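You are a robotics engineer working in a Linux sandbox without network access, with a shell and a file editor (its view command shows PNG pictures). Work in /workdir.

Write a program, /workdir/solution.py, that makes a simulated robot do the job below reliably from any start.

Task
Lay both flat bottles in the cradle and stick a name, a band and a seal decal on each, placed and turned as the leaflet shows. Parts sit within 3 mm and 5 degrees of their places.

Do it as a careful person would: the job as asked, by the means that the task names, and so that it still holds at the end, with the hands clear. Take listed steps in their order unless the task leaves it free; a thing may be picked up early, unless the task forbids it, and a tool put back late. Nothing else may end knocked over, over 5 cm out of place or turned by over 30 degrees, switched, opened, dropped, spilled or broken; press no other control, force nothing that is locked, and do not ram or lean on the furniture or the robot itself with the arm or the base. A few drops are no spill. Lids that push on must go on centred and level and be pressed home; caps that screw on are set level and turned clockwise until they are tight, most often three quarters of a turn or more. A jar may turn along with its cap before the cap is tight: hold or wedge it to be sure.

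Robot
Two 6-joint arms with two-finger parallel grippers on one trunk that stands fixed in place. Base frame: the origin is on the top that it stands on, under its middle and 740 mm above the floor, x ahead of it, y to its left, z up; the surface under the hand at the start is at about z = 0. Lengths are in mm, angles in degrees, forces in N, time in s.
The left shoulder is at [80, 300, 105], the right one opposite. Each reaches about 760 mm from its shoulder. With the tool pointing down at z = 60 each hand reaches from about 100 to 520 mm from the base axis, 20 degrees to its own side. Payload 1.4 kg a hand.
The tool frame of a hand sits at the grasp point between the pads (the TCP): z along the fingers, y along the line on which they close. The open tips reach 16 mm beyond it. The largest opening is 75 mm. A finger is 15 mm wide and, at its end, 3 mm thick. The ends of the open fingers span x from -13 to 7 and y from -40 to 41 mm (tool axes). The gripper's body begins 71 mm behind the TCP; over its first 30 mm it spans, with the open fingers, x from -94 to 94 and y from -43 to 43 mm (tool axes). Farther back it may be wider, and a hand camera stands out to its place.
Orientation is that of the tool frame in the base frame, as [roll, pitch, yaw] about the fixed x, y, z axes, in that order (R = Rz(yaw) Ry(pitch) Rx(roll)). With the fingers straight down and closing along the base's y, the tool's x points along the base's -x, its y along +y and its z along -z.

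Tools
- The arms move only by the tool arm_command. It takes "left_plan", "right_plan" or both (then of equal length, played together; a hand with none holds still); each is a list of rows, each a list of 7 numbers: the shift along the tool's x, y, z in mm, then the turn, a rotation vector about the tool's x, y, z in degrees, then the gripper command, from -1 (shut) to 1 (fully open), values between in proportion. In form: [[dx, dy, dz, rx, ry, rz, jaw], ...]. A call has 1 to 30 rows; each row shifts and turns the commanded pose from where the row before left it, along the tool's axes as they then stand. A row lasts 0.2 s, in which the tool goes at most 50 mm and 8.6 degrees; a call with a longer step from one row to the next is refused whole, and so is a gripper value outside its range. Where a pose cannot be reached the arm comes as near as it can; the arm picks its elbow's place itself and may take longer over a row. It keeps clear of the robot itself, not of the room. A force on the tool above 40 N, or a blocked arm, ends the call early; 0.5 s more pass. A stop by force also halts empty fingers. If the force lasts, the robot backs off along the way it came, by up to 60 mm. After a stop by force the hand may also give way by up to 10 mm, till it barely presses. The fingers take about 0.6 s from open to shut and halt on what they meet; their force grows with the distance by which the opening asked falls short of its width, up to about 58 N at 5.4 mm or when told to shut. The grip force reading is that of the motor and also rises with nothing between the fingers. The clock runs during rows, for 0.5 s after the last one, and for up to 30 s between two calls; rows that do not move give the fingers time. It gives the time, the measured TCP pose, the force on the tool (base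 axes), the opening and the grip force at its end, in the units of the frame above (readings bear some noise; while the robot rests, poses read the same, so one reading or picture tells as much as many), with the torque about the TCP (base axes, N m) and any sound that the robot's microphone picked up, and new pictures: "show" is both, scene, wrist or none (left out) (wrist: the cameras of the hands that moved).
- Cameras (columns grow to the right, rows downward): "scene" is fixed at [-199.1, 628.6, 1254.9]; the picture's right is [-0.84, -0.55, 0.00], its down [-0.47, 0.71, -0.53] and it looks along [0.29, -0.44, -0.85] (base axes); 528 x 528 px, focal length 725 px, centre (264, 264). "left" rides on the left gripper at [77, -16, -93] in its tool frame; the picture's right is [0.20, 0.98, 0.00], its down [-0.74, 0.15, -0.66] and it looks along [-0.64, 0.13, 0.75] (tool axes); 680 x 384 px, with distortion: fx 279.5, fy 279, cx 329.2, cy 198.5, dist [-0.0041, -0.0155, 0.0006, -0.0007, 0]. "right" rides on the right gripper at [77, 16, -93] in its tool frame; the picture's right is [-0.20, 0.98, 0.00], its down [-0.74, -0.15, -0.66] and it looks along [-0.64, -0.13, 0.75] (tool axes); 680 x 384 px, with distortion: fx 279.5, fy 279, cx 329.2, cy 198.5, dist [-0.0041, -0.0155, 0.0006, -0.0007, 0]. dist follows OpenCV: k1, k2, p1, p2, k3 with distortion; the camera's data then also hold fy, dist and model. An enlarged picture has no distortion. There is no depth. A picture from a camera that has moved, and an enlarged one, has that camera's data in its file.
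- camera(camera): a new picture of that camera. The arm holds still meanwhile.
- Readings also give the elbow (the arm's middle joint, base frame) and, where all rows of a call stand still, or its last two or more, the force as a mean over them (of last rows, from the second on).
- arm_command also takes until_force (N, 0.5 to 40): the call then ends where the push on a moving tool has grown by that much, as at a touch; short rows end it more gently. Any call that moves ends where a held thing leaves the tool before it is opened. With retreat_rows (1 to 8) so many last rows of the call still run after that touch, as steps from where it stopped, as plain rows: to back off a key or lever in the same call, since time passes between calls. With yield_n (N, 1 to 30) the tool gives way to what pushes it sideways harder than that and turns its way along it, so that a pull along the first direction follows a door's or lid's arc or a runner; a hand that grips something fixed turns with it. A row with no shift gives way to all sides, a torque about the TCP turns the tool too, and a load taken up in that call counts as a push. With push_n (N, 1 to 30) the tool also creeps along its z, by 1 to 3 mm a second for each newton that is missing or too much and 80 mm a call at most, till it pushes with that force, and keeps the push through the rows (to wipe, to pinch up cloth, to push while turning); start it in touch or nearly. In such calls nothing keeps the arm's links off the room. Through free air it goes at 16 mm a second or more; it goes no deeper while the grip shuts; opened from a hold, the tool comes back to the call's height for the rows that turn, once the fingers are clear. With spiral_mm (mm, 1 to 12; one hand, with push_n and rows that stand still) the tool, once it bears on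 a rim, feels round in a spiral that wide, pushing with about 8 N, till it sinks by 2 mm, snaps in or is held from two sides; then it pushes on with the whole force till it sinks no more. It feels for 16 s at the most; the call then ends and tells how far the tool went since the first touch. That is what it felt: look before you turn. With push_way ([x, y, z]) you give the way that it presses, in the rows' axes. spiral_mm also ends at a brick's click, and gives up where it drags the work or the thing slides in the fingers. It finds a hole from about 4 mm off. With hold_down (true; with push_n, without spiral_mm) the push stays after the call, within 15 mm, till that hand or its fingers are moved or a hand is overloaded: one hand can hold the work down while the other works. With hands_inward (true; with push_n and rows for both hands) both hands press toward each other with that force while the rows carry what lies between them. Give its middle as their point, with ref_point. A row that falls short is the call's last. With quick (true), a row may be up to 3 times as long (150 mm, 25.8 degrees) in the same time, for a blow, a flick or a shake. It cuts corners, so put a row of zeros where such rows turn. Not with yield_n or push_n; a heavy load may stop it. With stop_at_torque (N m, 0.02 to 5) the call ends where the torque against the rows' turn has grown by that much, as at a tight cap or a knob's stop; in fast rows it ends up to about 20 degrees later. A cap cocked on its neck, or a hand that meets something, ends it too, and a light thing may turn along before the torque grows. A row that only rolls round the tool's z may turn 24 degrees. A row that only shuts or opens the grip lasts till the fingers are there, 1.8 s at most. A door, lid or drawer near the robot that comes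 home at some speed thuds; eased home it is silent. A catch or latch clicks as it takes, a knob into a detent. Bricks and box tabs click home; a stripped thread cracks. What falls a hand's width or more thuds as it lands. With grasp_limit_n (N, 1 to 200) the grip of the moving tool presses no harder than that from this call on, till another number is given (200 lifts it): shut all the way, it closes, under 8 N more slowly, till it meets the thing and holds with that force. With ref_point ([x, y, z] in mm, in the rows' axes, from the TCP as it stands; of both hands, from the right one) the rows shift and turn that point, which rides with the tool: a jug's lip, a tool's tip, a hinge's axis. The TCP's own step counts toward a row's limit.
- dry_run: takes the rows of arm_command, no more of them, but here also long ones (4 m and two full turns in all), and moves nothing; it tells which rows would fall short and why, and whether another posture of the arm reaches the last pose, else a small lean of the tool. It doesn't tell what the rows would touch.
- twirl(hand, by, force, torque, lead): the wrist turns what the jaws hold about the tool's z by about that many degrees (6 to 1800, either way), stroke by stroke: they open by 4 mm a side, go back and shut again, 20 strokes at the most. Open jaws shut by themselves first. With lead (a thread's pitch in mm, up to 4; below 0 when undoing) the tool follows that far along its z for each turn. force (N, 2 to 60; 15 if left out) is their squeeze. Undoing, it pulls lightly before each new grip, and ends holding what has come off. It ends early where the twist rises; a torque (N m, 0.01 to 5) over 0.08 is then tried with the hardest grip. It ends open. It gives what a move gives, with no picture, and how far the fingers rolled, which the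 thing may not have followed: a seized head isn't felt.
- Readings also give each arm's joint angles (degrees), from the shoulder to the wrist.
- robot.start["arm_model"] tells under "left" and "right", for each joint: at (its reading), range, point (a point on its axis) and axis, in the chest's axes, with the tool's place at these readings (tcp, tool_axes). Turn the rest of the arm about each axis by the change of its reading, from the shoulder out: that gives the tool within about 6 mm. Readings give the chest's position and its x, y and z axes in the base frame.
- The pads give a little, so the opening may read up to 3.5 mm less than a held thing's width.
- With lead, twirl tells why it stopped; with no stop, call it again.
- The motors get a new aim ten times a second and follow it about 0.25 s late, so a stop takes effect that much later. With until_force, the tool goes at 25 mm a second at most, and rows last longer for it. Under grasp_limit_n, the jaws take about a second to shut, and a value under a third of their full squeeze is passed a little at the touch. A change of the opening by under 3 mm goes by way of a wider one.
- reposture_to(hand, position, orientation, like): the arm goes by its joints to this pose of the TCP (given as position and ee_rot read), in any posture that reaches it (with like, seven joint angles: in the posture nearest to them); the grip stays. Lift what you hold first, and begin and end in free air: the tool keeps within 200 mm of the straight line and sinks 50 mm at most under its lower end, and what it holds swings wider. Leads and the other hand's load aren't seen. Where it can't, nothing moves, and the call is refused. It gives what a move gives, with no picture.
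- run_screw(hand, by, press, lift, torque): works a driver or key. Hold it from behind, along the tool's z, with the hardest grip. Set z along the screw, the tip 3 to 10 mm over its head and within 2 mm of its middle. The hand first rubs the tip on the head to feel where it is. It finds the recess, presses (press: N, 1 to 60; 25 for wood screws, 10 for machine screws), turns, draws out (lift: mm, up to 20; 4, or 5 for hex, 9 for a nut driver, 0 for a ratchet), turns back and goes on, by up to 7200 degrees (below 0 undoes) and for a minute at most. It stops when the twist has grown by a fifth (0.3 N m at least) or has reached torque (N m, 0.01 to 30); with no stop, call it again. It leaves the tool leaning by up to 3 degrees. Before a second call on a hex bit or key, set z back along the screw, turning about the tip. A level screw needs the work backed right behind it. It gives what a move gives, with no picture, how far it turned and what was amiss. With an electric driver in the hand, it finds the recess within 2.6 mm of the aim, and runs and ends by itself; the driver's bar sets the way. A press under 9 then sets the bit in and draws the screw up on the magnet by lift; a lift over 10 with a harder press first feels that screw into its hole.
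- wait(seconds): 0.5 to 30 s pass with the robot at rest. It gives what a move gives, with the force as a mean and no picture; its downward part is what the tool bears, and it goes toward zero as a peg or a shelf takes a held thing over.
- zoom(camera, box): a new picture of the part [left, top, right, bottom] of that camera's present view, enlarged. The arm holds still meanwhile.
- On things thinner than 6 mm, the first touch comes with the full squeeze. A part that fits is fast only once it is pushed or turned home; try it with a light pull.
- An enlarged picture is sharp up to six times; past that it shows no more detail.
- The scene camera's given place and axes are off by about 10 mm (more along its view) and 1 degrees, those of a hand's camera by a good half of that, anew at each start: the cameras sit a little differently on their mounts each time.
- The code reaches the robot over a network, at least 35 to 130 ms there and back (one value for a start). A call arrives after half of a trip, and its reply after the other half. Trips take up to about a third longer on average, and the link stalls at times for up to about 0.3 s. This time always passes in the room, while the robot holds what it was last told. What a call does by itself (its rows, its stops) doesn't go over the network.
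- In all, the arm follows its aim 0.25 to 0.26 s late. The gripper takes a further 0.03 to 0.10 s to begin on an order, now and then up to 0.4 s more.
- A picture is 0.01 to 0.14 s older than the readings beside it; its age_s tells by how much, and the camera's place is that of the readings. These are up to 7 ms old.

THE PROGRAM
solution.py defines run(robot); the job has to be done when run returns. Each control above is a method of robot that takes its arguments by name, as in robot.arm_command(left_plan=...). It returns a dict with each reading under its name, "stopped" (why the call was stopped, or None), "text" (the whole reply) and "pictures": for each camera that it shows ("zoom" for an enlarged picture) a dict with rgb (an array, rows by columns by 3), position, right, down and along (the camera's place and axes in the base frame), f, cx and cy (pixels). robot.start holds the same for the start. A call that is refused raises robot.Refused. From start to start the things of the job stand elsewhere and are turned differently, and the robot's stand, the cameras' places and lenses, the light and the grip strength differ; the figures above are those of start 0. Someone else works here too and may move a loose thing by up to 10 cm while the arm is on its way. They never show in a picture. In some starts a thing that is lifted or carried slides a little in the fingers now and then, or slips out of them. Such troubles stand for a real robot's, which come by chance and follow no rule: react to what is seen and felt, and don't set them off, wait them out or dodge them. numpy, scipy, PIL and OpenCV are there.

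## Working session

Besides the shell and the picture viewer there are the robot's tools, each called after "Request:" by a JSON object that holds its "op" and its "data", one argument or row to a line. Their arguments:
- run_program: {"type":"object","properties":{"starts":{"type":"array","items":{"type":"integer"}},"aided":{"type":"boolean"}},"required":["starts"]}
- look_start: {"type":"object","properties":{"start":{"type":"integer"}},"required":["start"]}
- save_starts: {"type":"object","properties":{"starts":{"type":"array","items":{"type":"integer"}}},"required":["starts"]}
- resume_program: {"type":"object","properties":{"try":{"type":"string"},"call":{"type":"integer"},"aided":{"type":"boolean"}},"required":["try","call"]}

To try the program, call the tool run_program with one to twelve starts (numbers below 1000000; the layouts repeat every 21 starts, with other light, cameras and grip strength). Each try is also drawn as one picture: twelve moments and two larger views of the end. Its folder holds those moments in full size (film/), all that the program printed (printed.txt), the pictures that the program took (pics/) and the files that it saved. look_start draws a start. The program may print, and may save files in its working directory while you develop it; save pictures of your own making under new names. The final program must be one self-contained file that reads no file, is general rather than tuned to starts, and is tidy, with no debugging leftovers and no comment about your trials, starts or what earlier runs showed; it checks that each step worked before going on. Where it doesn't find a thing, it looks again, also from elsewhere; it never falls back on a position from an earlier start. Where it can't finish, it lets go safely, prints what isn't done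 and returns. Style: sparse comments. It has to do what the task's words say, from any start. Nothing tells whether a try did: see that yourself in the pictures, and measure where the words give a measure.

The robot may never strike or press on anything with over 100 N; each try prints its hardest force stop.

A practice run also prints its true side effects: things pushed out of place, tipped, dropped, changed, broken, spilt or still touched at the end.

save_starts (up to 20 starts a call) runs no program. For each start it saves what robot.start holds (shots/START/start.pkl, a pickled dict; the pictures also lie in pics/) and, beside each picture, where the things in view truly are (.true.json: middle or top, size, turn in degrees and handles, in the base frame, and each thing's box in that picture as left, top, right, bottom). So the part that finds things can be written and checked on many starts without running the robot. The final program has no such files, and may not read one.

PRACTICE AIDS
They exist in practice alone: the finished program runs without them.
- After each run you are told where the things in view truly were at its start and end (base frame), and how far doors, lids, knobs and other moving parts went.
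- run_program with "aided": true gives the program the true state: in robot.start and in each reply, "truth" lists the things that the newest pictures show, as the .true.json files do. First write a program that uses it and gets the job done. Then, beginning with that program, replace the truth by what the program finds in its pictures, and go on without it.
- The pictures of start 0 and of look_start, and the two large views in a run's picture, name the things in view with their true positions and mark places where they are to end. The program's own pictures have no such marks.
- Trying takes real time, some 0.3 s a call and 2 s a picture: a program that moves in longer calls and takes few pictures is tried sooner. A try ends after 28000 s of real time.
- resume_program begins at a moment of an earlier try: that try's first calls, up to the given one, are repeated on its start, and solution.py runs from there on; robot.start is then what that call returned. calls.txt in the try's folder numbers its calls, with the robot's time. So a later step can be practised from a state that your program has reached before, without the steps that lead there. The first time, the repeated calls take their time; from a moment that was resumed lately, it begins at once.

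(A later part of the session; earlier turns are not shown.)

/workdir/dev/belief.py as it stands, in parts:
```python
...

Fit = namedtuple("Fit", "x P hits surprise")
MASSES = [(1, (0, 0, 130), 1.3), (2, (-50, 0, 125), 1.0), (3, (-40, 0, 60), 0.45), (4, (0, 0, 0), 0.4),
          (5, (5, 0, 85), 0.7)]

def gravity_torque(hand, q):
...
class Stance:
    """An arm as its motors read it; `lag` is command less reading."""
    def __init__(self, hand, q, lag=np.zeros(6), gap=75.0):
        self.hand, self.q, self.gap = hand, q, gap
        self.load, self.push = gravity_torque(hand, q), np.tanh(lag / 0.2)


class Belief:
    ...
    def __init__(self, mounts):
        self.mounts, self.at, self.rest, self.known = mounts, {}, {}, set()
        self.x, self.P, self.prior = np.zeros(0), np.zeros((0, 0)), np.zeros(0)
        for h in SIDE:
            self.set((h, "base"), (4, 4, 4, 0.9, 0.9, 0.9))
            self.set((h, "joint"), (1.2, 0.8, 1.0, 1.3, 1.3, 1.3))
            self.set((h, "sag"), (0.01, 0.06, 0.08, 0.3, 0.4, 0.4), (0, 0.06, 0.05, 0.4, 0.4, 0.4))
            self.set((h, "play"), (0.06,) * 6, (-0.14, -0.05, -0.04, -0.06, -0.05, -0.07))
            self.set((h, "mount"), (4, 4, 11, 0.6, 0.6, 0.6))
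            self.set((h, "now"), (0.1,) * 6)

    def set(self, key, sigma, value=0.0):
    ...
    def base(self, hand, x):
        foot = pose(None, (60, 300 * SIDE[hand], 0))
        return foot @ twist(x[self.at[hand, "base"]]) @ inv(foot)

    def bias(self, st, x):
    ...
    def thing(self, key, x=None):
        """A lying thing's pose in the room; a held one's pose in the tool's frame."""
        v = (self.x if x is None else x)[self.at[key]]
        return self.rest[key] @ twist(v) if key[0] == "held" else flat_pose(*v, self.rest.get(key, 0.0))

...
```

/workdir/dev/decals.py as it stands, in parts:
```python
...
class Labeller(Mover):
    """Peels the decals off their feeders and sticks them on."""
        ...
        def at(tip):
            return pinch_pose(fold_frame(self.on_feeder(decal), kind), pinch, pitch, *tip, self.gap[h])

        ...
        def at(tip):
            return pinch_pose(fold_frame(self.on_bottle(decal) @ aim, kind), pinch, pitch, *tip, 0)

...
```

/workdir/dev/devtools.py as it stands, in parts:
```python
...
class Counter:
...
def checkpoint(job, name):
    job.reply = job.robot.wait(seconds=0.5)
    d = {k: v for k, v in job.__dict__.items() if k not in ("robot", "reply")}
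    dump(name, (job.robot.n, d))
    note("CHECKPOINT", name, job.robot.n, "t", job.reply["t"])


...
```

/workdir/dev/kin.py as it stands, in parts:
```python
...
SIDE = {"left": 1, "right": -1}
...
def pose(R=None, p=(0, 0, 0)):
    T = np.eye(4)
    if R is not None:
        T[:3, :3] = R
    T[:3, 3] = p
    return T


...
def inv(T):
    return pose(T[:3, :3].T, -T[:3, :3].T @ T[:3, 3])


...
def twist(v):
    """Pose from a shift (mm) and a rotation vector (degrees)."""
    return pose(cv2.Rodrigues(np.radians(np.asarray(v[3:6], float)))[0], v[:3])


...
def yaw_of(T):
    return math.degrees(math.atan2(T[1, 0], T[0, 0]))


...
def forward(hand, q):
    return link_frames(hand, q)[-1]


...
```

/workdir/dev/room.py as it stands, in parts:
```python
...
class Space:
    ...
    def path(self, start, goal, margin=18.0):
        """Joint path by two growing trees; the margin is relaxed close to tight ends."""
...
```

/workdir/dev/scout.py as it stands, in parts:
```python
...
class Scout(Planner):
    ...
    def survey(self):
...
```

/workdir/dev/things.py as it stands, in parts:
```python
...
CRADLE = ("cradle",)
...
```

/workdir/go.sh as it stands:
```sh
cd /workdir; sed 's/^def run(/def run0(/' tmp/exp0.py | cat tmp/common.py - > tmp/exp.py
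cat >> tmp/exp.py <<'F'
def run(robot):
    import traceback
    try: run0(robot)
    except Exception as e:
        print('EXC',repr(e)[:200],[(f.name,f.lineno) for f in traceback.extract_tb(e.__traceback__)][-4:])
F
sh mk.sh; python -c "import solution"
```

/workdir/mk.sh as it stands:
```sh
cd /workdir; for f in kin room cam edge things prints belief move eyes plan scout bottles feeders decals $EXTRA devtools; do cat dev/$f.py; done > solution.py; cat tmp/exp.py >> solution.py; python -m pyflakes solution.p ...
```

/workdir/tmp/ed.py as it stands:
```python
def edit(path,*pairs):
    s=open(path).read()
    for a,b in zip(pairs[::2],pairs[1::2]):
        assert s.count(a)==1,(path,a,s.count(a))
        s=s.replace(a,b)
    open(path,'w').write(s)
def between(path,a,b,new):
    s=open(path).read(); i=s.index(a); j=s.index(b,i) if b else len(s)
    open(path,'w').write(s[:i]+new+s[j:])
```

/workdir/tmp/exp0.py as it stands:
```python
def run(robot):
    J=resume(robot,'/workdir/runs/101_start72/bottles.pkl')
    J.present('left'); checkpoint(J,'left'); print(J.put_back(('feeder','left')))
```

```bash
cd /workdir && grep -n "\.base(\|\"base\"" dev/*.py; cat > tmp/e.py <<'E'
import sys; sys.path.insert(0,'tmp')
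from ed import *
edit('dev/belief.py','''            self.set((h, "base"), (4, 4, 4, 0.9, 0.9, 0.9))
            self.set((h, "joint"), (1.2, 0.8, 1.0, 1.3, 1.3, 1.3))
            self.set((h, "sag"), (0.01, 0.06, 0.08, 0.3, 0.4, 0.4), (0, 0.06, 0.05, 0.4, 0.4, 0.4))
''','''            self.set((h, "base"), (1.8, 1.8, 1.8, 0.35, 0.6, 0.4), (0, 0, 0, 0, -1, 0))
            self.set((h, "joint"), (0.4, 0.6, 0.7, 2.8, 1.9, 2.8))
            self.set((h, "sag"), (0.01, 0.03, 0.07, 0.22, 0.25, 0.25), (0, 0.06, 0.03, 0.43, 0.65, 0.4))
''','''        foot = pose(None, (60, 300 * SIDE[hand], 0))
        return foot @ twist(x[self.at[hand, "base"]]) @ inv(foot)
''','''        """An arm's errors grow from a posture in which its tool is about where it is read."""
        bent = forward(hand, TRIM + x[self.at[hand, "joint"]] + x[self.at[hand, "sag"]] * self.trim[hand].load)
        return pose(None, self.trim[hand].read) @ twist(x[self.at[hand, "base"]]) @ pose(None, -bent[:3, 3])
''','''        self.load, self.push = gravity_torque(hand, q), np.tanh(lag / 0.2)
''','''        self.read, self.load, self.push = forward(hand, q)[:3, 3], gravity_torque(hand, q), np.tanh(lag / 0.2)
''','''        self.x, self.P, self.prior = np.zeros(0), np.zeros((0, 0)), np.zeros(0)
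''','''        self.x, self.P, self.prior = np.zeros(0), np.zeros((0, 0)), np.zeros(0)
        self.trim = {h: Stance(h, TRIM) for h in SIDE}
''','''Fit = namedtuple("Fit", "x P hits surprise")
''','''Fit = namedtuple("Fit", "x P hits surprise")
TRIM = np.array([0.0, 25.0, 80.0, 75.0, 90.0, 0.0])
''')
E
python tmp/e.py; cat dev/room.py dev/plan.py
```

```text
dev/belief.py:37:            self.set((h, "base"), (4, 4, 4, 0.9, 0.9, 0.9))
dev/belief.py:77:        return foot @ twist(x[self.at[hand, "base"]]) @ inv(foot)
dev/belief.py:85:        return self.base(st.hand, x) @ forward(st.hand, st.q + self.bias(st, x))
dev/belief.py:89:        q = inverse(hand, inv(self.base(hand, self.x)) @ T)
dev/belief.py:113:        parts += [(view.stance.hand, k) for k in ("mount", "base", "joint", "sag", "play", "now")]
dev/plan.py:121:        return Space(h, self.boxes(without), other, tool, B.base(h, B.x), B.bias(self.stance(h), B.x))


# ---------------------------------------------------------------- clearance and paths

LINK_BALLS = [  # frame index, centre, radius
    (0, (0, 0, -65), 45), (0, (12, 0, -5), 50),
    (1, (0, 0, 55), 38), (1, (0, 0, 100), 34), (1, (0, 0, 145), 34), (1, (0, 0, 190), 36), (1, (0, 0, 230), 42),
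    (2, (0, 0, 0), 48), (2, (-45, 0, 45), 42), (2, (-60, 0, 95), 30), (2, (-60, 0, 140), 28),
    (2, (-60, 0, 185), 30), (3, (0, 0, 0), 42), (3, (-35, 0, 40), 26), (3, (-58, 0, 74), 34),
    (3, (-82, 0, 74), 33), (5, (0, 0, 0), 34), (5, (0, 0, 32), 31), (5, (0, 0, 60), 31),
]
BODY_BALLS = [((x, y, -80), 15) for x in (-78, -52, -27, -3) for y in (-30, 0, 30)] + [
    ((-78, 0, -103), 16), ((5, 0, -120), 9), ((30, -6, -114), 9), ((55, -12, -108), 11), ((82, -17, -100), 19)]
BLADE_BALLS = [((1, 1.5, 11), 6), ((-1, 2, 1), 8), ((-3, 3, -11), 10), ((-3, 5, -26), 10), ((-18, 5, -26), 10),
               ((-3, 8, -43), 11), ((-28, 8, -43), 13), ((-3, 10, -60), 12), ((-28, 10, -60), 13),
               ((-52, 10, -58), 13), ((-75, 10, -64), 11)]
MAST = np.array([(0, 0, 10, 52), (0, 0, 55, 42)] + [(-0.36 * (z - 70), 0, z, 27) for z in range(90, 560, 30)], float)
FOOT = np.array([33.0, 97.0, 55.0])  # half sizes of the box that the robot keeps clear round an arm's foot
N_LINK = len(LINK_BALLS)
N_TIP = 10  # the last balls are the ends of the two fingers
_link_frame = np.array([b[0] for b in LINK_BALLS])
_link_point = np.array([b[1] for b in LINK_BALLS], float)


def hand_balls(hand, gap):
    blades = [(c[0], s * (c[1] + gap / 2), c[2], r) for c, r in BLADE_BALLS[::-1] for s in (1, -1)]
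    return np.array([(c[0], c[1] * SIDE[hand], c[2], r) for c, r in BODY_BALLS] + blades, float)


def arm_balls(hand, q, tool):
    F = np.array(link_frames(hand, q))
    G = F[_link_frame]
    links = np.einsum("nij,nj->ni", G[:, :3, :3], _link_point) + G[:, :3, 3]
    return np.c_[np.r_[links, apply(F[-1], tool[:, :3])], np.r_[[b[2] for b in LINK_BALLS], tool[:, 3]]]


def placed(T, balls):
    return np.c_[apply(T, balls[:, :3]), balls[:, 3]]


def ball_gaps(a, b):
    d = np.sqrt(((a[:, None, :3] - b[None, :, :3]) ** 2).sum(2))
    return (d - a[:, 3:] - b[:, 3]).min(1)


def box_distance(p, half):
    out = np.abs(p) - half
    return np.linalg.norm(np.maximum(out, 0), axis=-1) + np.minimum(out.max(-1), 0)


class Space:
    """Free space of one arm among boxes (pose, half sizes), the mast, the table and the other arm."""

    def __init__(self, hand, boxes, other, tool, base=np.eye(4), bias=np.zeros(6)):
        self.hand, self.tool, self.base, self.bias = hand, tool, base, bias
        self.into = np.array([inv(T) for T, _ in boxes])
        self.half = np.array([h for _, h in boxes], float)
        self.fixed = np.r_[MAST, other]

    def distance(self, p):
        d = box_distance(p @ self.into[:, :3, :3].transpose(0, 2, 1) + self.into[:, None, :3, 3], self.half[:, None])
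        return np.minimum(d.min(0), p[:, 2])

    def room_gaps(self, q):
        b = arm_balls(self.hand, q + self.bias, self.tool)[2:]
        return self.distance(apply(self.base, b[:, :3])) - b[:, 3]

    def robot_gaps(self, q):
        b = arm_balls(self.hand, q, self.tool)
        gaps = ball_gaps(b[2:], self.fixed)
        foot = box_distance(np.abs(b[13:, :3]) - (60, 300, 0), FOOT) - b[13:, 3] + 6
        gaps[11:] = np.min([gaps[11:], ball_gaps(b[13:], b[:7]), foot], 0)
        gaps[N_LINK - 2:] = np.minimum(gaps[N_LINK - 2:], ball_gaps(b[N_LINK:], b[7:11]))
        return gaps

    def clearance(self, q, tips=True):
        if joint_room(q) < 1.5:
            return -99.0
        room = self.room_gaps(q)
        return float(min(room.min() if tips else room[:-N_TIP].min(), self.robot_gaps(q).min() - 4))

    def line_free(self, a, b, need):
        n = int(np.abs((b - a) * (1, 1, 1, 0.7, 0.5, 0.4)).max() / 1.6) + 1
        order = sorted(range(1, n + 1), key=lambda k: -(k & -k))
        return all(self.clearance(a + (b - a) * k / n) >= need(a + (b - a) * k / n) for k in order)

    def path(self, start, goal, margin=18.0):
        """Joint path by two growing trees; the margin is relaxed close to tight ends."""
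        ends = [(q, min(self.clearance(q), margin) - 1.5) for q in (start, goal)]

        def need(q):
            return min([margin] + [c + 0.8 * max(np.abs(q - e).max() - 3, 0) for e, c in ends])

        if self.line_free(start, goal, need):
            return [start, goal]
        rng = np.random.default_rng(1)
        low = np.maximum(np.minimum(start, goal) - (35, 45, 35, 50, 40, 50), LIMITS[:, 0] + 4)
        high = np.minimum(np.maximum(start, goal) + (35, 15, 25, 25, 40, 50), LIMITS[:, 1] - 4)
        trees = [([start], [-1]), ([goal], [-1])]

        def grow(tree, target, reach):
            nodes, parents = tree
            i = int(np.argmin(np.linalg.norm(np.array(nodes) - target, axis=1)))
            step = target - nodes[i]
            new = nodes[i] + step * min(1.0, reach / (np.linalg.norm(step) + 1e-9))
            if not self.line_free(nodes[i], new, need):
                return False
            nodes.append(new)
            parents.append(i)
            return True

        def chain(tree):
            i, out = len(tree[0]) - 1, []
            while i >= 0:
                out.append(tree[0][i])
                i = tree[1][i]
            return out

        for k in range(900):
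            a, b = trees[k % 2], trees[1 - k % 2]
            if grow(a, rng.uniform(low, high), rng.choice((12, 30, 60))) and grow(b, a[0][-1], 1e3):
                way = chain(trees[0])[::-1] + chain(trees[1])[1:]
                break
        else:
            return None
        for _ in range(25):
            if len(way) < 3:
                break
            i, j = sorted(rng.choice(len(way) - 1, 2, replace=False))
            a, b = (way[n] + (way[n + 1] - way[n]) * rng.choice((0, rng.random(), 1)) for n in (i, j))
            if self.line_free(a, b, need):
                way = way[:i + 1] + [a, b] + way[j + 1:]
                way = [q for n, q in enumerate(way) if n == 0 or np.abs(q - way[n - 1]).max() > 1e-6]
        return way


def box(T, low, high):
    low, high = np.array(low, float), np.array(high, float)
    return T @ pose(None, (low + high) / 2), (high - low) / 2


# ---------------------------------------------------------------- choosing grips

Pinch = namedtuple("Pinch", "hand flip skew pick lay")
Grasp = namedtuple("Grasp", "hand flip lean along")
PARK = np.array([-50, -15, 85, 70, 90, 0.0])
HOVER, DEPTH, BITE = 42.0, 7.0, 13.5
FINGER_EDGES = np.array([(x, y, z) for z in range(16, -36, -6) for y in (0, 2 + (16 - z) * 0.17)
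                         for x in (6, -7 - (16 - z) * 0.6 - max(-6 - z, 0) * 0.3)])


def patch(T, a, b, z=30.0):
    return apply(T, [(i * a, j * b, z) for i in np.linspace(-1, 1, 5) for j in np.linspace(-1, 1, 5)])


def parked_balls(hand):
    return arm_balls(hand, PARK, hand_balls(hand, 75))


def finger_points(gap):
    return np.concatenate([(FINGER_EDGES + (0, gap / 2, 0)) * (1, s, 1) for s in (1, -1)])


def pinch_pose(frame, pinch, pitch, x, z, gap):
    """Tool pose with the lower finger's tip at (x, z) of a frame whose x runs along the decal, away from the hand."""
    R = rot("y", pitch) @ np.array([[0, 0, 1], [1, 0, 0], [0, 1, 0]]) @ rot("y", pinch.skew) @ rot("z", 180 * pinch.flip)
    return frame @ pose(R, (x, 0, z) + rot("y", pitch)[:, 2] * gap / 2 - R @ TIP)


def fold_frame(T, kind):
    """From a decal's middle to the line along which its pinched flap folds up."""
    return T @ pose(None, (DECALS[kind].flap - DECALS[kind].length / 2, 0, 0))


def ray(pitch):
    return np.array([-math.cos(math.radians(pitch)), math.sin(math.radians(pitch))])


def pinch_depth(kind, pitch, skew):
    """Opening for the scoop, and how far the flap's end reaches past the middle of the fingertips."""
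    flap, (back, up), corner = DECALS[kind].flap, ray(pitch), 6 * abs(math.sin(math.radians(skew)))
    depth = min(DEPTH, flap - 3.5 - corner, (-2 * flap * math.sin(math.radians(pitch - 10)) * back - 2) / up - corner)
    return ((depth + corner) * up + 2) / -back, depth


def scoop_path(kind, pitch, skew):
    """Openings, and places of the lower fingertip from behind the flap's end until the flap is ready to be pinched.

    The jaws shut in bites, each from the last place, since one long stroke would shove the decal along. They meet
    a little above the fold, so that they lift it instead of driving it into the liner."""
    flap, (least, depth) = DECALS[kind].flap, pinch_depth(kind, pitch, skew)
    bites, cos = math.ceil(least / BITE), -ray(pitch)[0]
    gaps = np.linspace(min(bites * BITE, least + 3.5 / cos), 0, bites + 1)
    raised = max(pitch - math.degrees(math.asin(min((gaps[-2] / 2 - 1.2) / flap, 1))), 8)
    way = [flap * ray(raised * t) - depth * ray(pitch) for t in np.linspace(0, 1, 4)]
    way[0] -= (2.5, 0.6 * (gaps[0] - least) * cos)
    return gaps, [way[0] - (4, 0), *way]


def fold_path(kind, pitch, stand, drag=6.0):
    """Places of the fingertips from where the held decal lies flat up to where only its far end touches.

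    From the third on, the decal is too steep for its glue to take, and its far end lies up to `drag` farther on."""
    third, way = DECALS[kind].flap, [stand * ray(pitch)]
    for far, share in zip((0, *np.linspace(18, pitch, 4)), (0, 0, 0.25, 0.6, 1)):
        way.append((2 * third + share * drag, 0) + third * (ray(far) + ray((pitch + 2 * far) / 3)) + way[0])
    return way


def dab_pose(place, R, spot, z=0.0):
    """The shut fingertips' lowest part stands over a spot of a decal."""
    tips = np.r_[FINGER[:4], FINGER[:4] * (1, -1, 1)] @ R.T
    lowest = tips[tips[:, 2] < tips[:, 2].min() + 1].mean(0)
    return pose(R, apply(place, (*spot, z)) - lowest)


def standoff(T):
    return shifted(T @ pose(None, (0, 0, -40)), z=12)


def skim_height(pitch, skew):
    """Height of the lower fingertip's inner edge as the finger just clears a surface."""
    back, up = ray(pitch)
    return 0.3 - 2 * back + 6 * abs(math.sin(math.radians(skew))) * up


class Planner(Eyes):
    """Knows the room and chooses how to hold things."""

    def boxes(self, without=None):
        thing, here, out = self.belief.thing, np.eye(4), []
        out.append(box(here, (480, -700, 0), (700, 700, 72)))
        if self.leaflet is None:
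            out.append(box(pose(rot("y", 27), (345, 0, 0)), (0, -420, -20), (100, 420, 300)))
        else:
            out.append(box(self.leaflet @ pose(rot("y", 27)), (0, -214, -20), (100, 214, 300)))
        if any(key not in self.belief.known and key != without for key in THINGS):
            out.append(box(here, (60, -600, 0), (480, 600, 78)))
        for key in self.things():
            if key == CRADLE:
                out.append(box(thing(key), (-96, -112, 0), (92, 112, BED_Z)))
                out.append(box(thing(key), (138, -60, 0), (162, 60, 56)))
                out += [box(thing(key), (x0, -112, 0), (x1, 112, 44)) for x0, x1 in ((-93, -62), (30, 80))]
            elif key == without:
                continue
            elif key[0] == "feeder":
                out.append(box(thing(key), (FEEDER_EDGE, -66, 0), (41, 66, LINER_Z)))
                out += [box(self.on_feeder(decal), (-DECALS[decal[0]].length / 2, -11, -1), (0, 11, 0.5))
                        for decal, (side, _) in self.slots.items() if side == key[1] and decal != without]
            else:
                out.append(box(thing(key), (-87, -29, 0), (87, 29, BOTTLE_TOP)))
        return out

    def space(self, h, gap=None, without=None, other=None):
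        tool = hand_balls(h, self.gap[h] if gap is None else gap)
        if h in self.holding:
            tool, without = np.r_[self.holding[h][1], tool], self.holding[h][0]
        other = self.body(OTHER[h]) + (0, 0, 0, 15) if other is None else other
        B = self.belief
        return Space(h, self.boxes(without), other, tool, B.base(h, B.x), B.bias(self.stance(h), B.x))

    def on_feeder(self, decal):
        side, T = self.slots[decal]
        return self.belief.thing(("feeder", side)) @ T

    def on_bottle(self, decal):
        d = DECALS[decal[0]]
        return self.belief.thing(("bottle", decal[1])) @ flat_pose(d.along, 0, d.turn, BOTTLE_TOP + 0.15)

    def strain(self, h, steps, without=None, other=None):
        """How awkward the worst of some (pose, gap) is for the arm: 0 if easy, None if out of the question."""
        other, worst, spaces = parked_balls(OTHER[h]) if other is None else other, 0.0, {}
        qs = [self.belief.joints(h, T) for T, _ in steps]
        if min(map(joint_room, qs)) < 1.8:
            return None
        for q, (T, gap) in zip(qs, steps):
            if gap not in spaces:
                spaces[gap] = self.space(h, gap, without, other)
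            room, robot = spaces[gap].room_gaps(q)[:-N_TIP].min(), spaces[gap].robot_gaps(q).min()
            fingers = spaces[gap].distance(apply(T, finger_points(gap))).min()
            if room < 6 or robot < 5 or fingers < 0.4:
                return None
            cramped = max(28 - robot, 0) + 10 * max(11 - robot, 0)
            worst = max(worst, max(20 - room, 0) + cramped + 2 * max(8 - joint_room(q), 0))
        return worst

    def best_pitch(self, decal, pinch, place, picking, limit=np.inf):
        """The least awkward pitch at which to take a decal from a place or to lay it there, and its cost."""
        kind, best = decal[0], (limit, None)
        for pitch in sorted(range(30, DECALS[kind].steepest + 1 if picking else 91, 5), key=lambda p: abs(p - 48)):
            price, (gap, depth) = 0.02 * (pitch - 48) ** 2, pinch_depth(kind, pitch, pinch.skew)
            flap = DECALS[kind].flap
            stand = flap - pinch_depth(kind, 50, pinch.skew)[1]
            flat = stand * ray(pitch)
            if picking:
                way = scoop_path(kind, pitch, pinch.skew)[1]
                tips = [(tip, gap) for tip in (way[0] + 22 * ray(pitch), way[0], way[1], way[-1])]
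                tips += [(flat, 0), (flat + (0, DECALS[kind].length * 0.8), 0)]
                price += 4 * max(6 - depth - 3 * abs(math.sin(math.radians(pinch.skew))), 0) ** 2
                price += 15 * (pitch == DECALS[kind].steepest)
            else:
                skim = (-flap - 4, skim_height(pitch, pinch.skew))
                tips = [(flat, 0), (fold_path(kind, pitch, stand)[-1] + (0, 20), 0), (skim, 12)]
            if price < best[0] and (depth > 1 or not picking):
                steps = [(pinch_pose(fold_frame(place, kind), pinch, pitch, *tip, gap), gap) for tip, gap in tips]
                strain = self.strain(pinch.hand, steps, decal)
                if strain is not None and price + strain < best[0]:
                    best = price + strain, pitch
        return best

    def supposing(self, key, T, question, *arguments):
        """The answer to a question if a thing stood at T."""
        i = self.belief.at[key]
        kept, self.belief.x[i] = self.belief.x[i], (*T[:2, 3], yaw_of(T))
        answer = question(*arguments)
        self.belief.x[i] = kept
        return answer

    def ways_to_lay(self, decal):
        """Pinches that would do at the bottle with the decal's feeder out of the way, and the least they cost."""
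        options, feeder = [], ("feeder", self.slots[decal][0])
        for h, flip, skew in itertools.product(SIDE, (0, 1), range(-45, 46, 15)):
            pinch, extra = Pinch(h, flip, skew, 0, 0), 0.35 * abs(skew) + 3 * (h != decal[1])
            cost, pitch = self.supposing(feeder, flat_pose(-999, 0, 0), self.best_pitch, decal, pinch,
                                         self.on_bottle(decal), False)
            if pitch is not None:
                options.append((cost + extra, extra, pinch))
        return sorted(options)

    def choose_pinch(self, decal, lays, limit=np.inf):
        best = (limit, None)
        for least, extra, pinch in lays:
            cost, pick = self.best_pitch(decal, pinch, self.on_feeder(decal), True, best[0] - least)
            if pick is not None:
                more, lay = self.best_pitch(decal, pinch, self.on_bottle(decal), False, best[0] - cost - extra)
                if lay is not None:
                    best = cost + more + extra, pinch._replace(pick=pick, lay=lay)
        return best

    def grasp_pose(self, bottle, grasp):
        R = rot("y", 180 + grasp.lean) @ rot("z", 180 * grasp.flip)
        return bottle @ pose(R, (grasp.along, 0, 22.5))

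    def grasp_strain(self, key, bottle, grasp):
        T = self.grasp_pose(bottle, grasp)
        return self.strain(grasp.hand, [(T, 75), (shifted(T, z=HOVER), 75)], key)

    def choose_grasp(self, key, goal, failed):
        options = []
        for h, flip, lean, along in itertools.product(SIDE, (0, 1), range(-36, 37, 9), (-10, -30, 8, -45, 16)):
            grasp = Grasp(h, flip, lean, along)
            cost = 0.25 * abs(lean) + 0.5 * abs(along + 10) + 4 * flip + 3 * (h != key[1])
            cost += sum(max(0, 12 - abs(g.lean - lean) / 3 - abs(g.along - along) / 3) for g in failed if g[:2] == grasp[:2])
            for place in (self.belief.thing(key), goal):
                strain = self.grasp_strain(key, place, grasp)
                if strain is None:
                    break
                cost += strain
            else:
                options.append((cost, grasp))
        if not options:
            raise Trouble("no grasp fits")
        note("grasp", min(options))
        return min(options)[1]

    def viewpoint(self, h, points, dist, steep=50, away=(), busy=()):
        """Joints from which the hand's camera has the points in sight, if possible not from the places `away`.

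        The other arm is parked or else `busy`, filling these sets of balls in turn; the picture is due at the first."""
        mount, lens, middle, options = self.belief.mount(h), self.lens[h], points.mean(0), []
        mask, now, rng = finger_mask(lens, mount, self.gap[h], 4), self.q(h), self.rng
        for _ in range(6000 if busy else 3000):
            tilt, far = rng.uniform(0, steep), rng.uniform(0.85, 1.5 if busy else 1.3)
            D = rot("z", rng.uniform(0, 360)) @ rot("y", 180 - tilt)
            R = D @ rot("z", rng.uniform(0, 360)) @ rot("x", rng.uniform(-25, 8)) @ rot("y", rng.uniform(-22, 22))
            C = pose(R, middle - D[:, 2] * far * dist)
            q = inverse(h, C @ inv(mount))
            if joint_room(q) > 4:
                uv = lens.pixel(apply(inv(C), points))
                seen = lens.inside(uv, 12) & (sample(mask, uv) < 0.5)
                if busy:
                    seen &= ~behind_balls(points - C[:3, 3], busy[0] - (*C[:3, 3], 0))
                crowd = sum(max(0.0, 1 - np.linalg.norm(C[:3, 3] - p) / (0.6 * dist)) for p in away)
                effort = 0.7 * tilt + 0.1 * np.abs(q - now).max() + 40 * abs(far - 1) + 80 * crowd
                options.append(((400 if busy else 150) * (1 - seen.mean()) + effort, C))
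        space = self.space(h, other=np.concatenate(busy) + (0, 0, 0, 22) if busy else parked_balls(OTHER[h]))
        for cost, C in sorted(options, key=lambda o: o[0]):
            q = self.belief.joints(h, C @ inv(mount))
            if joint_room(q) > 3 and space.clearance(q) > 24:
                return cost, h, q
        return np.inf, h, None

    def lookout(self, decal, h, poses, away):
        """Joints from which the free hand sees the bottle and the decal's far part while hand h lays it."""
        d, tool = DECALS[decal[0]], hand_balls(h, 6)
        busy = [arm_balls(h, self.belief.joints(h, T), tool) for T in poses]
        part = patch(self.on_bottle(decal) @ pose(None, (d.flap / 2 + 4, 0, 0)), d.flap - 4, 11, 0)
        return self.viewpoint(OTHER[h], np.r_[part, part, self.extent(("bottle", decal[1]))], 200, 55, away, busy)

    def extent(self, key):
        size = {"cradle": (85, 100, BED_Z), "feeder": (55, 66, LINER_Z), "bottle": (92, 34, BOTTLE_TOP)}[key[0]]
        return patch(self.belief.thing(key), *size)
```

```bash
cd /workdir && cat > tmp/sv.py <<'E'
def run(robot):
    J=Labeller(Counter(robot))
    J.survey(); checkpoint(J,'survey')
    B=J.belief; C=B.thing(CRADLE); y0=min((-60,-10,40),key=lambda y:abs(y-C[1,3]))
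    print('n',J.robot.n,'cradle',np.r_[C[0,3]-165,C[1,3]-y0,yaw_of(C)].round(1),*[B.x[B.at[h,'joint']].round(1) for h in SIDE])
E
cp tmp/sv.py tmp/exp0.py; sh go.sh
```

```text
(no output)
```

Request:
{"op": "run_program", "data": {
  "starts": [81,78,80,72],
  "aided": true
}}

```text
start 81: the program ran to its end; ended at 76 s after 33 calls; force stops 0; side effects: none; picture: runs/106_start81/film.png
truly, at the start (base frame, mm): flat red bottle middle [279.0, 387.0, 17.0], turned -47.0 degrees; band decal middle [234.0, 226.0, 75.0], turned 11.0 degrees; name decal middle [248.0, 187.0, 75.0], turned -79.0 degrees; blue seal decal middle [251.0, 141.0, 75.0], turned 11.0 degrees; flat red bottle middle [243.0, -385.0, 17.0], turned -72.0 degrees; band decal middle [208.0, -181.0, 75.0], turned 22.0 degrees; name decal middle [229.0, -217.0, 75.0], turned -68.0 degrees; leaflet middle [496.0, 167.0, 133.0], turned -95.0 degrees; decal feeder middle [281.0, 190.0, 38.0], turned -79.0 degrees; decal feeder middle [260.0, -208.0, 38.0], turned -68.0 degrees; name decal carton middle [560.0, -290.0, 35.0], turned -87.0 degrees; seal decal carton middle [550.0, -465.0, 35.0], turned -95.0 degrees; decal squeegee middle [315.0, 40.0, 30.0], turned -90.0 degrees
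truly, at the end (base frame, mm): flat red bottle middle [279.0, 387.0, 17.0], turned -47.0 degrees; band decal middle [234.0, 226.0, 75.0], turned 11.0 degrees; name decal middle [248.0, 187.0, 75.0], turned -79.0 degrees; blue seal decal middle [251.0, 141.0, 75.0], turned 11.0 degrees; flat red bottle middle [243.0, -385.0, 17.0], turned -72.0 degrees; band decal middle [208.0, -181.0, 75.0], turned 22.0 degrees; name decal middle [229.0, -217.0, 75.0], turned -68.0 degrees; green seal decal middle [240.0, -261.0, 75.0], turned 22.0 degrees; decal squeegee middle [315.0, 40.0, 30.0], turned -90.0 degrees; decal feeder middle [281.0, 190.0, 38.0], turned -79.0 degrees; decal feeder middle [260.0, -208.0, 38.0], turned -68.0 degrees; seal decal carton middle [550.0, -465.0, 35.0], turned -95.0 degrees; leaflet middle [496.0, 167.0, 133.0], turned -95.0 degrees; orange roller middle [295.0, -868.0, 20.0], turned 0.0 degrees; heel stop middle [165.0, -855.0, 39.0], turned -94.0 degrees
n 33 cradle [ 0.4 -0.3  0. ] [-0.3  0.6 -0.  -7.4 -3.3  1. ] [-0.2 -0.2 -0.2 -0.1 -1.2 -1.6]

start 78: the program ran to its end; ended at 71 s after 33 calls; force stops 0; side effects: none; picture: runs/106_start78/film.png
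truly, at the start (base frame, mm): flat red bottle middle [211.0, 353.0, 17.0], turned -115.0 degrees; band decal middle [122.0, 204.0, 75.0], turned 30.0 degrees; name decal middle [147.0, 171.0, 75.0], turned -60.0 degrees; blue seal decal middle [164.0, 129.0, 75.0], turned 30.0 degrees; flat red bottle middle [288.0, -381.0, 17.0], turned -120.0 degrees; band decal middle [292.0, -177.0, 75.0], turned -5.0 degrees; name decal middle [294.0, -218.0, 75.0], turned -95.0 degrees; green seal decal middle [284.0, -262.0, 75.0], turned -5.0 degrees; decal feeder middle [326.0, -224.0, 38.0], turned -95.0 degrees; name decal carton middle [560.0, -390.0, 35.0], turned -87.0 degrees; decal feeder middle [177.0, 184.0, 38.0], turned -60.0 degrees; decal squeegee middle [315.0, -60.0, 30.0], turned -90.0 degrees; leaflet middle [496.0, -4.0, 133.0], turned -91.0 degrees; seal decal carton middle [550.0, -565.0, 35.0], turned -95.0 degrees
truly, at the end (base frame, mm): flat red bottle middle [211.0, 353.0, 17.0], turned -115.0 degrees; flat red bottle middle [288.0, -381.0, 17.0], turned -120.0 degrees; band decal middle [292.0, -177.0, 75.0], turned -5.0 degrees; name decal middle [294.0, -218.0, 75.0], turned -95.0 degrees; green seal decal middle [284.0, -262.0, 75.0], turned -5.0 degrees; decal squeegee middle [315.0, -60.0, 30.0], turned -90.0 degrees; decal feeder middle [177.0, 184.0, 38.0], turned -60.0 degrees; decal feeder middle [326.0, -224.0, 38.0], turned -95.0 degrees; leaflet middle [496.0, -4.0, 133.0], turned -91.0 degrees; seal decal carton middle [550.0, -565.0, 35.0], turned -95.0 degrees; name decal carton middle [560.0, -390.0, 35.0], turned -87.0 degrees
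n 33 cradle [ 1.9 -1.2 -0.1] [-0.4 -0.   0.4 -6.1 -2.   0.4] [-0.2 -0.6  0.5 -4.   0.5  2.9]

start 80: the program ran to its end; ended at 75 s after 33 calls; force stops 0; side effects: none; picture: runs/106_start80/film.png
truly, at the start (base frame, mm): flat red bottle middle [248.0, 346.0, 17.0], turned -73.0 degrees; band decal middle [265.0, 222.0, 75.0], turned 4.0 degrees; name decal middle [274.0, 182.0, 75.0], turned -86.0 degrees; blue seal decal middle [271.0, 136.0, 75.0], turned 4.0 degrees; flat red bottle middle [232.0, -425.0, 17.0], turned -119.0 degrees; band decal middle [258.0, -171.0, 75.0], turned -16.0 degrees; decal feeder middle [283.0, -224.0, 38.0], turned -106.0 degrees; decal feeder middle [307.0, 181.0, 38.0], turned -86.0 degrees; name decal carton middle [560.0, -390.0, 35.0], turned -87.0 degrees; decal squeegee middle [315.0, -60.0, 30.0], turned -90.0 degrees; leaflet middle [525.0, 30.0, 133.0], turned -92.0 degrees; seal decal carton middle [550.0, -565.0, 35.0], turned -95.0 degrees
truly, at the end (base frame, mm): flat red bottle middle [248.0, 346.0, 17.0], turned -73.0 degrees; flat red bottle middle [232.0, -425.0, 17.0], turned -119.0 degrees; band decal middle [258.0, -171.0, 75.0], turned -16.0 degrees; name decal middle [252.0, -213.0, 75.0], turned -106.0 degrees; green seal decal middle [234.0, -254.0, 75.0], turned -16.0 degrees; decal squeegee middle [315.0, -60.0, 30.0], turned -90.0 degrees; decal feeder middle [307.0, 181.0, 38.0], turned -86.0 degrees; decal feeder middle [283.0, -224.0, 38.0], turned -106.0 degrees; leaflet middle [525.0, 30.0, 133.0], turned -92.0 degrees; seal decal carton middle [550.0, -565.0, 35.0], turned -95.0 degrees
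n 33 cradle [ 0.2 -0.1  0. ] [ 0.2  0.  -0.2  1.1  1.1  0.3] [ 0.1 -0.1  0.1 -5.6  0.6  1.2]

start 72: the program ran to its end; ended at 72 s after 33 calls; force stops 0; side effects: none; picture: runs/106_start72/film.png
truly, at the start (base frame, mm): flat red bottle middle [248.0, 301.0, 17.0], turned -88.0 degrees; band decal middle [121.0, 226.0, 75.0], turned -2.0 degrees; name decal middle [125.0, 185.0, 75.0], turned -92.0 degrees; blue seal decal middle [118.0, 140.0, 75.0], turned -2.0 degrees; flat red bottle middle [318.0, -441.0, 17.0], turned -92.0 degrees; band decal middle [278.0, -254.0, 75.0], turned -17.0 degrees; name decal middle [272.0, -295.0, 75.0], turned -107.0 degrees; green seal decal middle [253.0, -336.0, 75.0], turned -17.0 degrees; decal feeder middle [302.0, -307.0, 38.0], turned -107.0 degrees; name decal carton middle [560.0, -390.0, 35.0], turned -87.0 degrees; decal feeder middle [158.0, 181.0, 38.0], turned -92.0 degrees; leaflet middle [530.0, -30.0, 133.0], turned -88.0 degrees; seal decal carton middle [550.0, -565.0, 35.0], turned -95.0 degrees
truly, at the end (base frame, mm): flat red bottle middle [248.0, 301.0, 17.0], turned -88.0 degrees; band decal middle [121.0, 226.0, 75.0], turned -2.0 degrees; name decal middle [125.0, 185.0, 75.0], turned -92.0 degrees; blue seal decal middle [118.0, 140.0, 75.0], turned -2.0 degrees; flat red bottle middle [318.0, -441.0, 17.0], turned -92.0 degrees; band decal middle [278.0, -254.0, 75.0], turned -17.0 degrees; name decal middle [272.0, -295.0, 75.0], turned -107.0 degrees; green seal decal middle [253.0, -336.0, 75.0], turned -17.0 degrees; decal squeegee middle [315.0, -60.0, 30.0], turned -90.0 degrees; decal feeder middle [158.0, 181.0, 38.0], turned -92.0 degrees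; decal feeder middle [302.0, -307.0, 38.0], turned -107.0 degrees; leaflet middle [530.0, -30.0, 133.0], turned -88.0 degrees; seal decal carton middle [550.0, -565.0, 35.0], turned -95.0 degrees; name decal carton middle [560.0, -390.0, 35.0], turned -87.0 degrees
n 33 cradle [ 2.3  0.5 -0.1] [-0.  -0.   0.5  3.7 -0.1  1.4] [-0.  -0.5  0.7 -2.8  0.8  1.1]
```

```bash
cd /workdir && cat dev/edge.py dev/things.py; grep -n "hits" dev/*.py | grep -v "rig1\|belief.py"
```

```text
def colour_map(view, name):
    """A picture in which things of the named colour are high."""
    if name not in view.maps:
        r, g, b = np.moveaxis(view.rgb.astype(np.float32), 2, 0)
        view.maps[name] = cv2.GaussianBlur({
            "blue": lambda: b - 0.5 * (r + g),
            "red": lambda: 150 * (r - 0.5 * (g + b)) / (r + 60),
            "warm": lambda: r - b,
            "gold": lambda: np.minimum(r, g) - b,
            "white": lambda: np.minimum(np.minimum(r, g), b),
            "dark": lambda: -(r + g + b) / 3,
        }[name](), (0, 0), 0.6)
    return view.maps[name]


def colour_slope(view, name, blur):
    """Gradient of a colour map, scaled so that a step edge gives its height."""
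    if (name, blur) not in view.maps:
        smooth = cv2.GaussianBlur(colour_map(view, name), (0, 0), blur)
        view.maps[name, blur] = np.dstack(np.gradient(smooth)[::-1]) * np.float32(2.5 * blur + 1)
    return view.maps[name, blur]


def block(x0, x1, y0, y1, z0, z1=None):
    zs = (z0,) if z1 is None else (z0, z1)
    return np.array([(x, y, z) for z in zs for x, y in ((x0, y0), (x1, y0), (x1, y1), (x0, y1))], float)


def outline(view, T, corners, spacing=4.0):
    """Points on the silhouette of a convex solid, with their outward normals in the picture."""
    P, none = apply(T, corners), (np.zeros((0, 3)), np.zeros((0, 2)))
    if P[:, 2].min() < 8:
        return none
    xy = P[:, :2] / P[:, 2:]
    i = cv2.convexHull(xy.astype(np.float32), returnPoints=False).ravel()
    j = np.roll(i, -1)
    run = np.r_[0, np.cumsum(np.linalg.norm(xy[j] - xy[i], axis=1) * view.f[0])]
    at = np.arange(spacing / 2, run[-1], max(spacing, run[-1] / 400))
    if len(at) < 3:
        return none
    k = np.searchsorted(run, at) - 1
    i, j, s = i[k], j[k], (at - run[k]) / (run[k + 1] - run[k])
    t = (s * P[i, 2] / (s * P[i, 2] + (1 - s) * P[j, 2]))[:, None]
    Q = P[i] + (P[j] - P[i]) * t
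    uv = view.pixel(Q)
    d = view.pixel(Q + (P[j] - P[i]) * 1e-3) - uv
    normal = np.c_[d[:, 1], -d[:, 0]] / (np.linalg.norm(d, axis=1)[:, None] + 1e-12)
    keep = view.inside(uv, 3) & ((Q[:, :2] ** 2).sum(1) < 2.4 * Q[:, 2] ** 2)
    return (corners[i] + (corners[j] - corners[i]) * t)[keep], normal[keep]


def behind_boxes(Q, boxes):
    """Which points lie behind one of the boxes; all in the camera's frame."""
    out = np.zeros(len(Q), bool)
    for T, half in boxes:
        a, d = -T[:3, 3] @ T[:3, :3], Q @ T[:3, :3]
        d = np.where(np.abs(d) < 1e-9, 1e-9, d)
        t0, t1 = (-half - a) / d, (half - a) / d
        enter, leave = np.minimum(t0, t1).max(1), np.maximum(t0, t1).min(1)
        out |= (enter < leave) & (leave > 0) & (enter < 1 - 1.5 / np.linalg.norm(d, axis=1))
    return out


def behind_balls(Q, balls):
    t = np.clip(Q @ balls[:, :3].T / (Q ** 2).sum(1)[:, None], 0, 1)
    return (np.linalg.norm(Q[:, None] * t[..., None] - balls[:, :3], axis=2) < balls[:, 3]).any(1)


def find_edges(img, uv, normal, reach, least):
    """Offsets along the normals to where the picture falls most steeply, with how steeply."""
    steps = np.arange(-reach - 2, reach + 2.01, 0.5)
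    along = np.c_[-normal[:, 1], normal[:, 0]]
    line = uv[:, None] + normal[:, None] * steps[None, :, None]
    profile = sum(sample(img, line + along[:, None] * k) for k in (-1, 0, 1)) / 3
    fall = (profile[:, :-4] - profile[:, 4:] + profile[:, 1:-3] - profile[:, 3:-1]) / 1.5
    steps = steps[2:-2]
    peak = (fall[:, 1:-1] >= fall[:, :-2]) & (fall[:, 1:-1] >= fall[:, 2:])
    k = np.argmax(fall[:, 1:-1] * peak * np.exp(-0.7 * (steps[1:-1] / reach) ** 2), axis=1) + 1
    n = np.arange(len(uv))
    a, b, c = fall[n, k - 1], fall[n, k], fall[n, k + 1]
    offset = steps[k] + 0.25 * np.clip((a - c) / np.minimum(a - 2 * b + c, -1e-6), -1, 1)
    return offset, np.where(peak[n, k - 1] & (b > least), b, 0.0)


BLADE = np.array([(7, 0, 16), (7, 3, 16), (-6, 0, 16), (-6, 3, 16), (8, 0, -66), (8, 19, -66), (-60, 0, -50),
                  (-88, 0, -66), (-88, 19, -66)], float)


def finger_mask(view, mount, gap, pad=3.0):
    """Where the hand's own fingers and rail stand in its picture."""
    mask = np.zeros(view.rgb.shape[:2], np.uint8)
    parts = [(BLADE + (0, gap / 2, 0)) * (1, s, 1) for s in (1, -1)]
    for corners in parts + [block(-90, 10, -gap / 2 - 22, gap / 2 + 22, -80, -62)]:
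        P = apply(inv(mount), corners)
        uv = P[:, :2] / np.maximum(P[:, 2:], 5) * view.f + view.c
        cv2.fillConvexPoly(mask, cv2.convexHull(np.clip(uv, -9000, 9000).astype(np.int32)), 1)
    size = 2 * int(pad * view.f[0] / 130) + 1
    return cv2.dilate(mask, np.ones((size, size), np.uint8)).astype(np.float32)


# ---------------------------------------------------------------- the things of the job (mm, in their own frames)

Solid = namedtuple("Solid", "key corners colour least cut", defaults=[-1e9])
Decal = namedtuple("Decal", "length width on_feeder along turn flap steepest")

CRADLE = ("cradle",)
THINGS = [CRADLE] + [(kind, side) for kind in ("feeder", "bottle") for side in SIDE]
BED_Y, BED_Z, SEAT_X, SEAT_Z, BOTTLE_TOP = 68.0, 24.0, 3.2, 26.0, 34.0
LINER_Z, FEEDER_EDGE = 75.0, -40.7
DECALS = {"name": Decal(60.0, 22.0, (-32.5, 3.0), -21.0, 0.0, 20.0, 70),
          "band": Decal(44.0, 22.0, (-38.5, 44.0), -67.0, -90.0, 14.7, 55),
          "seal": Decal(38.0, 32.0, (-38.5, -42.0), 30.0, -90.0, 12.7, 55)}
FINGER = np.array([(5, 0, 16), (5, 1.8, 16), (-7, 2, 16), (-7, 0, 16),
                   (7, 0, -6), (7, 5.1, -6), (-19.4, 5.8, -6), (-19.4, -1.3, -6)])
# cuts across the bottle's body: place along it, half width, half height, radius of the corners
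BOTTLE_CUTS = [(-87, 25.4, 13.7, 4.5), (-86, 28.1, 16.3, 6.2), (-84, 28.6, 17, 6.8), (51.3, 28.6, 17, 6.8),
               (55, 26.8, 16, 4), (59.7, 21.5, 14.8, 4), (61, 14.3, 13.9, 4)]


def bottle_shape(cuts=BOTTLE_CUTS):
    turns = np.radians([0, 30, 60, 90])
    return np.array([(x, s * (w - r + r * math.cos(a)), 17 + t * (h - r + r * math.sin(a)))
                     for x, w, h, r in cuts for a in turns for s in (1, -1) for t in (1, -1)])


BOTTLE = bottle_shape()
HEEL_STOP = box(np.eye(4), (-92, -24, -2), (-87.3, 24, 17))  # behind a seated bottle, whose red it mirrors


def decal_shape(kind):
    a, b = DECALS[kind].length / 2, DECALS[kind].width / 2
    return np.array([(a, 0, 0), (0, b, 0), (-a, 0, 0), (0, -b, 0)]) if kind == "seal" else block(-a, a, -b, b, 0)


def finger_solids(hand, gap):
    return [Solid(("fingers", hand), (FINGER + (0, gap / 2, 0)) * (1, s, 1), "dark", 10, -3.0) for s in (1, -1)]


def cradle_solids(free):
    beds = [Solid(CRADLE, block(-82.4, 51.6, -29.2, 29.2, 18, BED_Z) + (0, SIDE[s] * BED_Y, 0), "blue", 10) for s in free]
    return beds + [Solid(CRADLE, block(-96, 92.2, -112.1, 112.1, 0, 4), "dark", 12)]


def feeder_solids(key, stock):
    return [Solid(key, block(FEEDER_EDGE, 38.6, -64, 64, LINER_Z), "white", 25)] + [
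        Solid(key, apply(T, decal_shape(kind)), "warm", 20) for kind, T in stock if kind != "seal"]


def screens_of(key):
    """Boxes just inside a thing, which hide what lies behind it."""
    here = np.eye(4)
    if key[0] == "feeder":
        return [box(here, (-38, -63, 0), (37, 63, 73))]
    if key[0] != "cradle":
        return [box(here, (-85, -26, 2), (50, 26, 32))]
    guides = [box(here, (x - 9, y - 4, 0), (x + 9, y + 4, 42)) for x in (40, -72) for y in (102, 34, -34, -102)]
    return guides + [box(here, (-92, y - 23, 0), (-85, y + 23, 42)) for y in (BED_Y, -BED_Y)]


# ---------------------------------------------------------------- finding things in a plan view

CELL = 3.0
PLAN = np.stack(np.meshgrid(np.arange(-30, 600, CELL), np.arange(-660, 660, CELL), indexing="ij"), -1)


def plan_view(view, camera, z):
    """How much each cell of a level plane looks red, blue, white or warm: 0 to 1, and where it is in sight."""
    Q = apply(inv(camera), np.dstack([PLAN, np.full(PLAN.shape[:2], z)]))
    uv = view.pixel(Q)
    seen = view.inside(uv) & ((Q[..., :2] ** 2).sum(2) < 2.4 * Q[..., 2] ** 2) & (Q[..., 2] > 0)
    seen &= sample(view.mask, uv) < 0.5
    r, g, b = np.moveaxis(sample(cv2.GaussianBlur(view.rgb.astype(np.float32), (0, 0), 0.9), uv), 2, 0)
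    pale = np.minimum(np.minimum(r, g), b)
    near = seen & (PLAN[..., 0] < 380) & (np.abs(PLAN[..., 1]) < 540) & (np.maximum(r, b) < 1.6 * pale)
    table = np.percentile(pale[near], 55) if near.sum() > 200 else 110.0
    looks = {"red": ((r - np.maximum(g, b)) / (r + 20) - 0.22) / 0.15,
             "blue": ((b - np.maximum(r, g)) / (b + 15) - 0.2) / 0.15,
             "white": (pale / table - 1.15) / 0.25, "warm": ((r - b) / (r + 20) - 0.2) / 0.15}
    return {name: np.clip(v, 0, 1).astype(np.float32) for name, v in looks.items()}, seen


def pattern(kind, stock=()):
    """Level of a thing's top, and rectangles (x0, x1, y0, y1) that must (+) or must not (-) have a look."""
    if kind == "bottle":
        return 24.0, [("red", -1, (-97, 71, -40, 40)), ("red", 1, (-87, 61, -30, 30))]
    if kind == "cradle":
        return BED_Z, [("blue", w, (-82 - e, 52 + e, y - 29 - e, y + 29 + e)) for y in (BED_Y, -BED_Y)
                       for w, e in ((-1, 10), (1, 0))]
    if kind == "leaflet":
        return 2.0, [("white", -1, (-24, 12, -240, 240)), ("white", 1, (0, 18, -210, 210))]
    parts = [("white", -1, (-51, 49, -74, 74)), ("white", 1, (-41, 39, -64, 64))]
    for kind, T in stock:
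        corners = apply(T, decal_shape(kind) * (0.5 if kind == "seal" else 1))
        bounds = (corners[:, 0].min(), corners[:, 0].max(), corners[:, 1].min(), corners[:, 1].max())
        parts += [("white", -2, bounds)] if kind == "seal" else [("white", 0, bounds), ("warm", 2, bounds)]
    return LINER_Z, parts


def best_match(plans, parts, yaws, region):
    """Place (x, y, yaw) where the pattern fits best, and how well, from 0 to 1 for a whole and flawless one."""
    n = int(max(math.hypot(max(map(abs, r[:2])), max(map(abs, r[2:]))) for *_, r in parts) / CELL) + 1
    u, v = np.meshgrid(*[np.arange(-n, n + 1) * CELL] * 2, indexing="ij")
    count = np.maximum(sum(seen for _, seen in plans), 1)
    signs = {name: (sum((2 * looks[name] - 1) * seen for looks, seen in plans) / count).astype(np.float32)
             for name, *_ in parts}
    best = (-1.0, None)
    for yaw in yaws:
        c, s = math.cos(math.radians(yaw)), math.sin(math.radians(yaw))
        x, y = c * u + s * v, c * v - s * u
        kernels = {name: np.zeros(u.shape, np.float32) for name in signs}
        for name, weight, (x0, x1, y0, y1) in parts:
            kernels[name][(x >= x0) & (x <= x1) & (y >= y0) & (y <= y1)] = weight
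        score = sum(cv2.filter2D(signs[name], -1, k, borderType=cv2.BORDER_CONSTANT) for name, k in kernels.items())
        score = np.where(region, score, -1e9) / sum(np.abs(k).sum() for k in kernels.values())
        i = np.unravel_index(np.argmax(score), score.shape)
        best = max(best, (float(score[i]), (*PLAN[i], yaw)), key=lambda b: b[0])
    return best
dev/eyes.py:62:        good, tried = fit.hits.get(("fingers", h), (0, 1))
dev/eyes.py:75:            share = {key: good / tried for key, (good, tried) in fit.hits.items() if tried >= 12}
dev/eyes.py:76:            note("  fit", {k: v.tolist() for k, v in fit.hits.items()}, round(fit.surprise, 1))
dev/eyes.py:81:                if sum(good for good, _ in fit.hits.values()) < 25:
dev/eyes.py:84:                return {key for key, (good, tried) in fit.hits.items() if good >= max(25, tried / 2)}, missed
dev/eyes.py:125:            good, tried = fit.hits.get(key, (0, 1))
```

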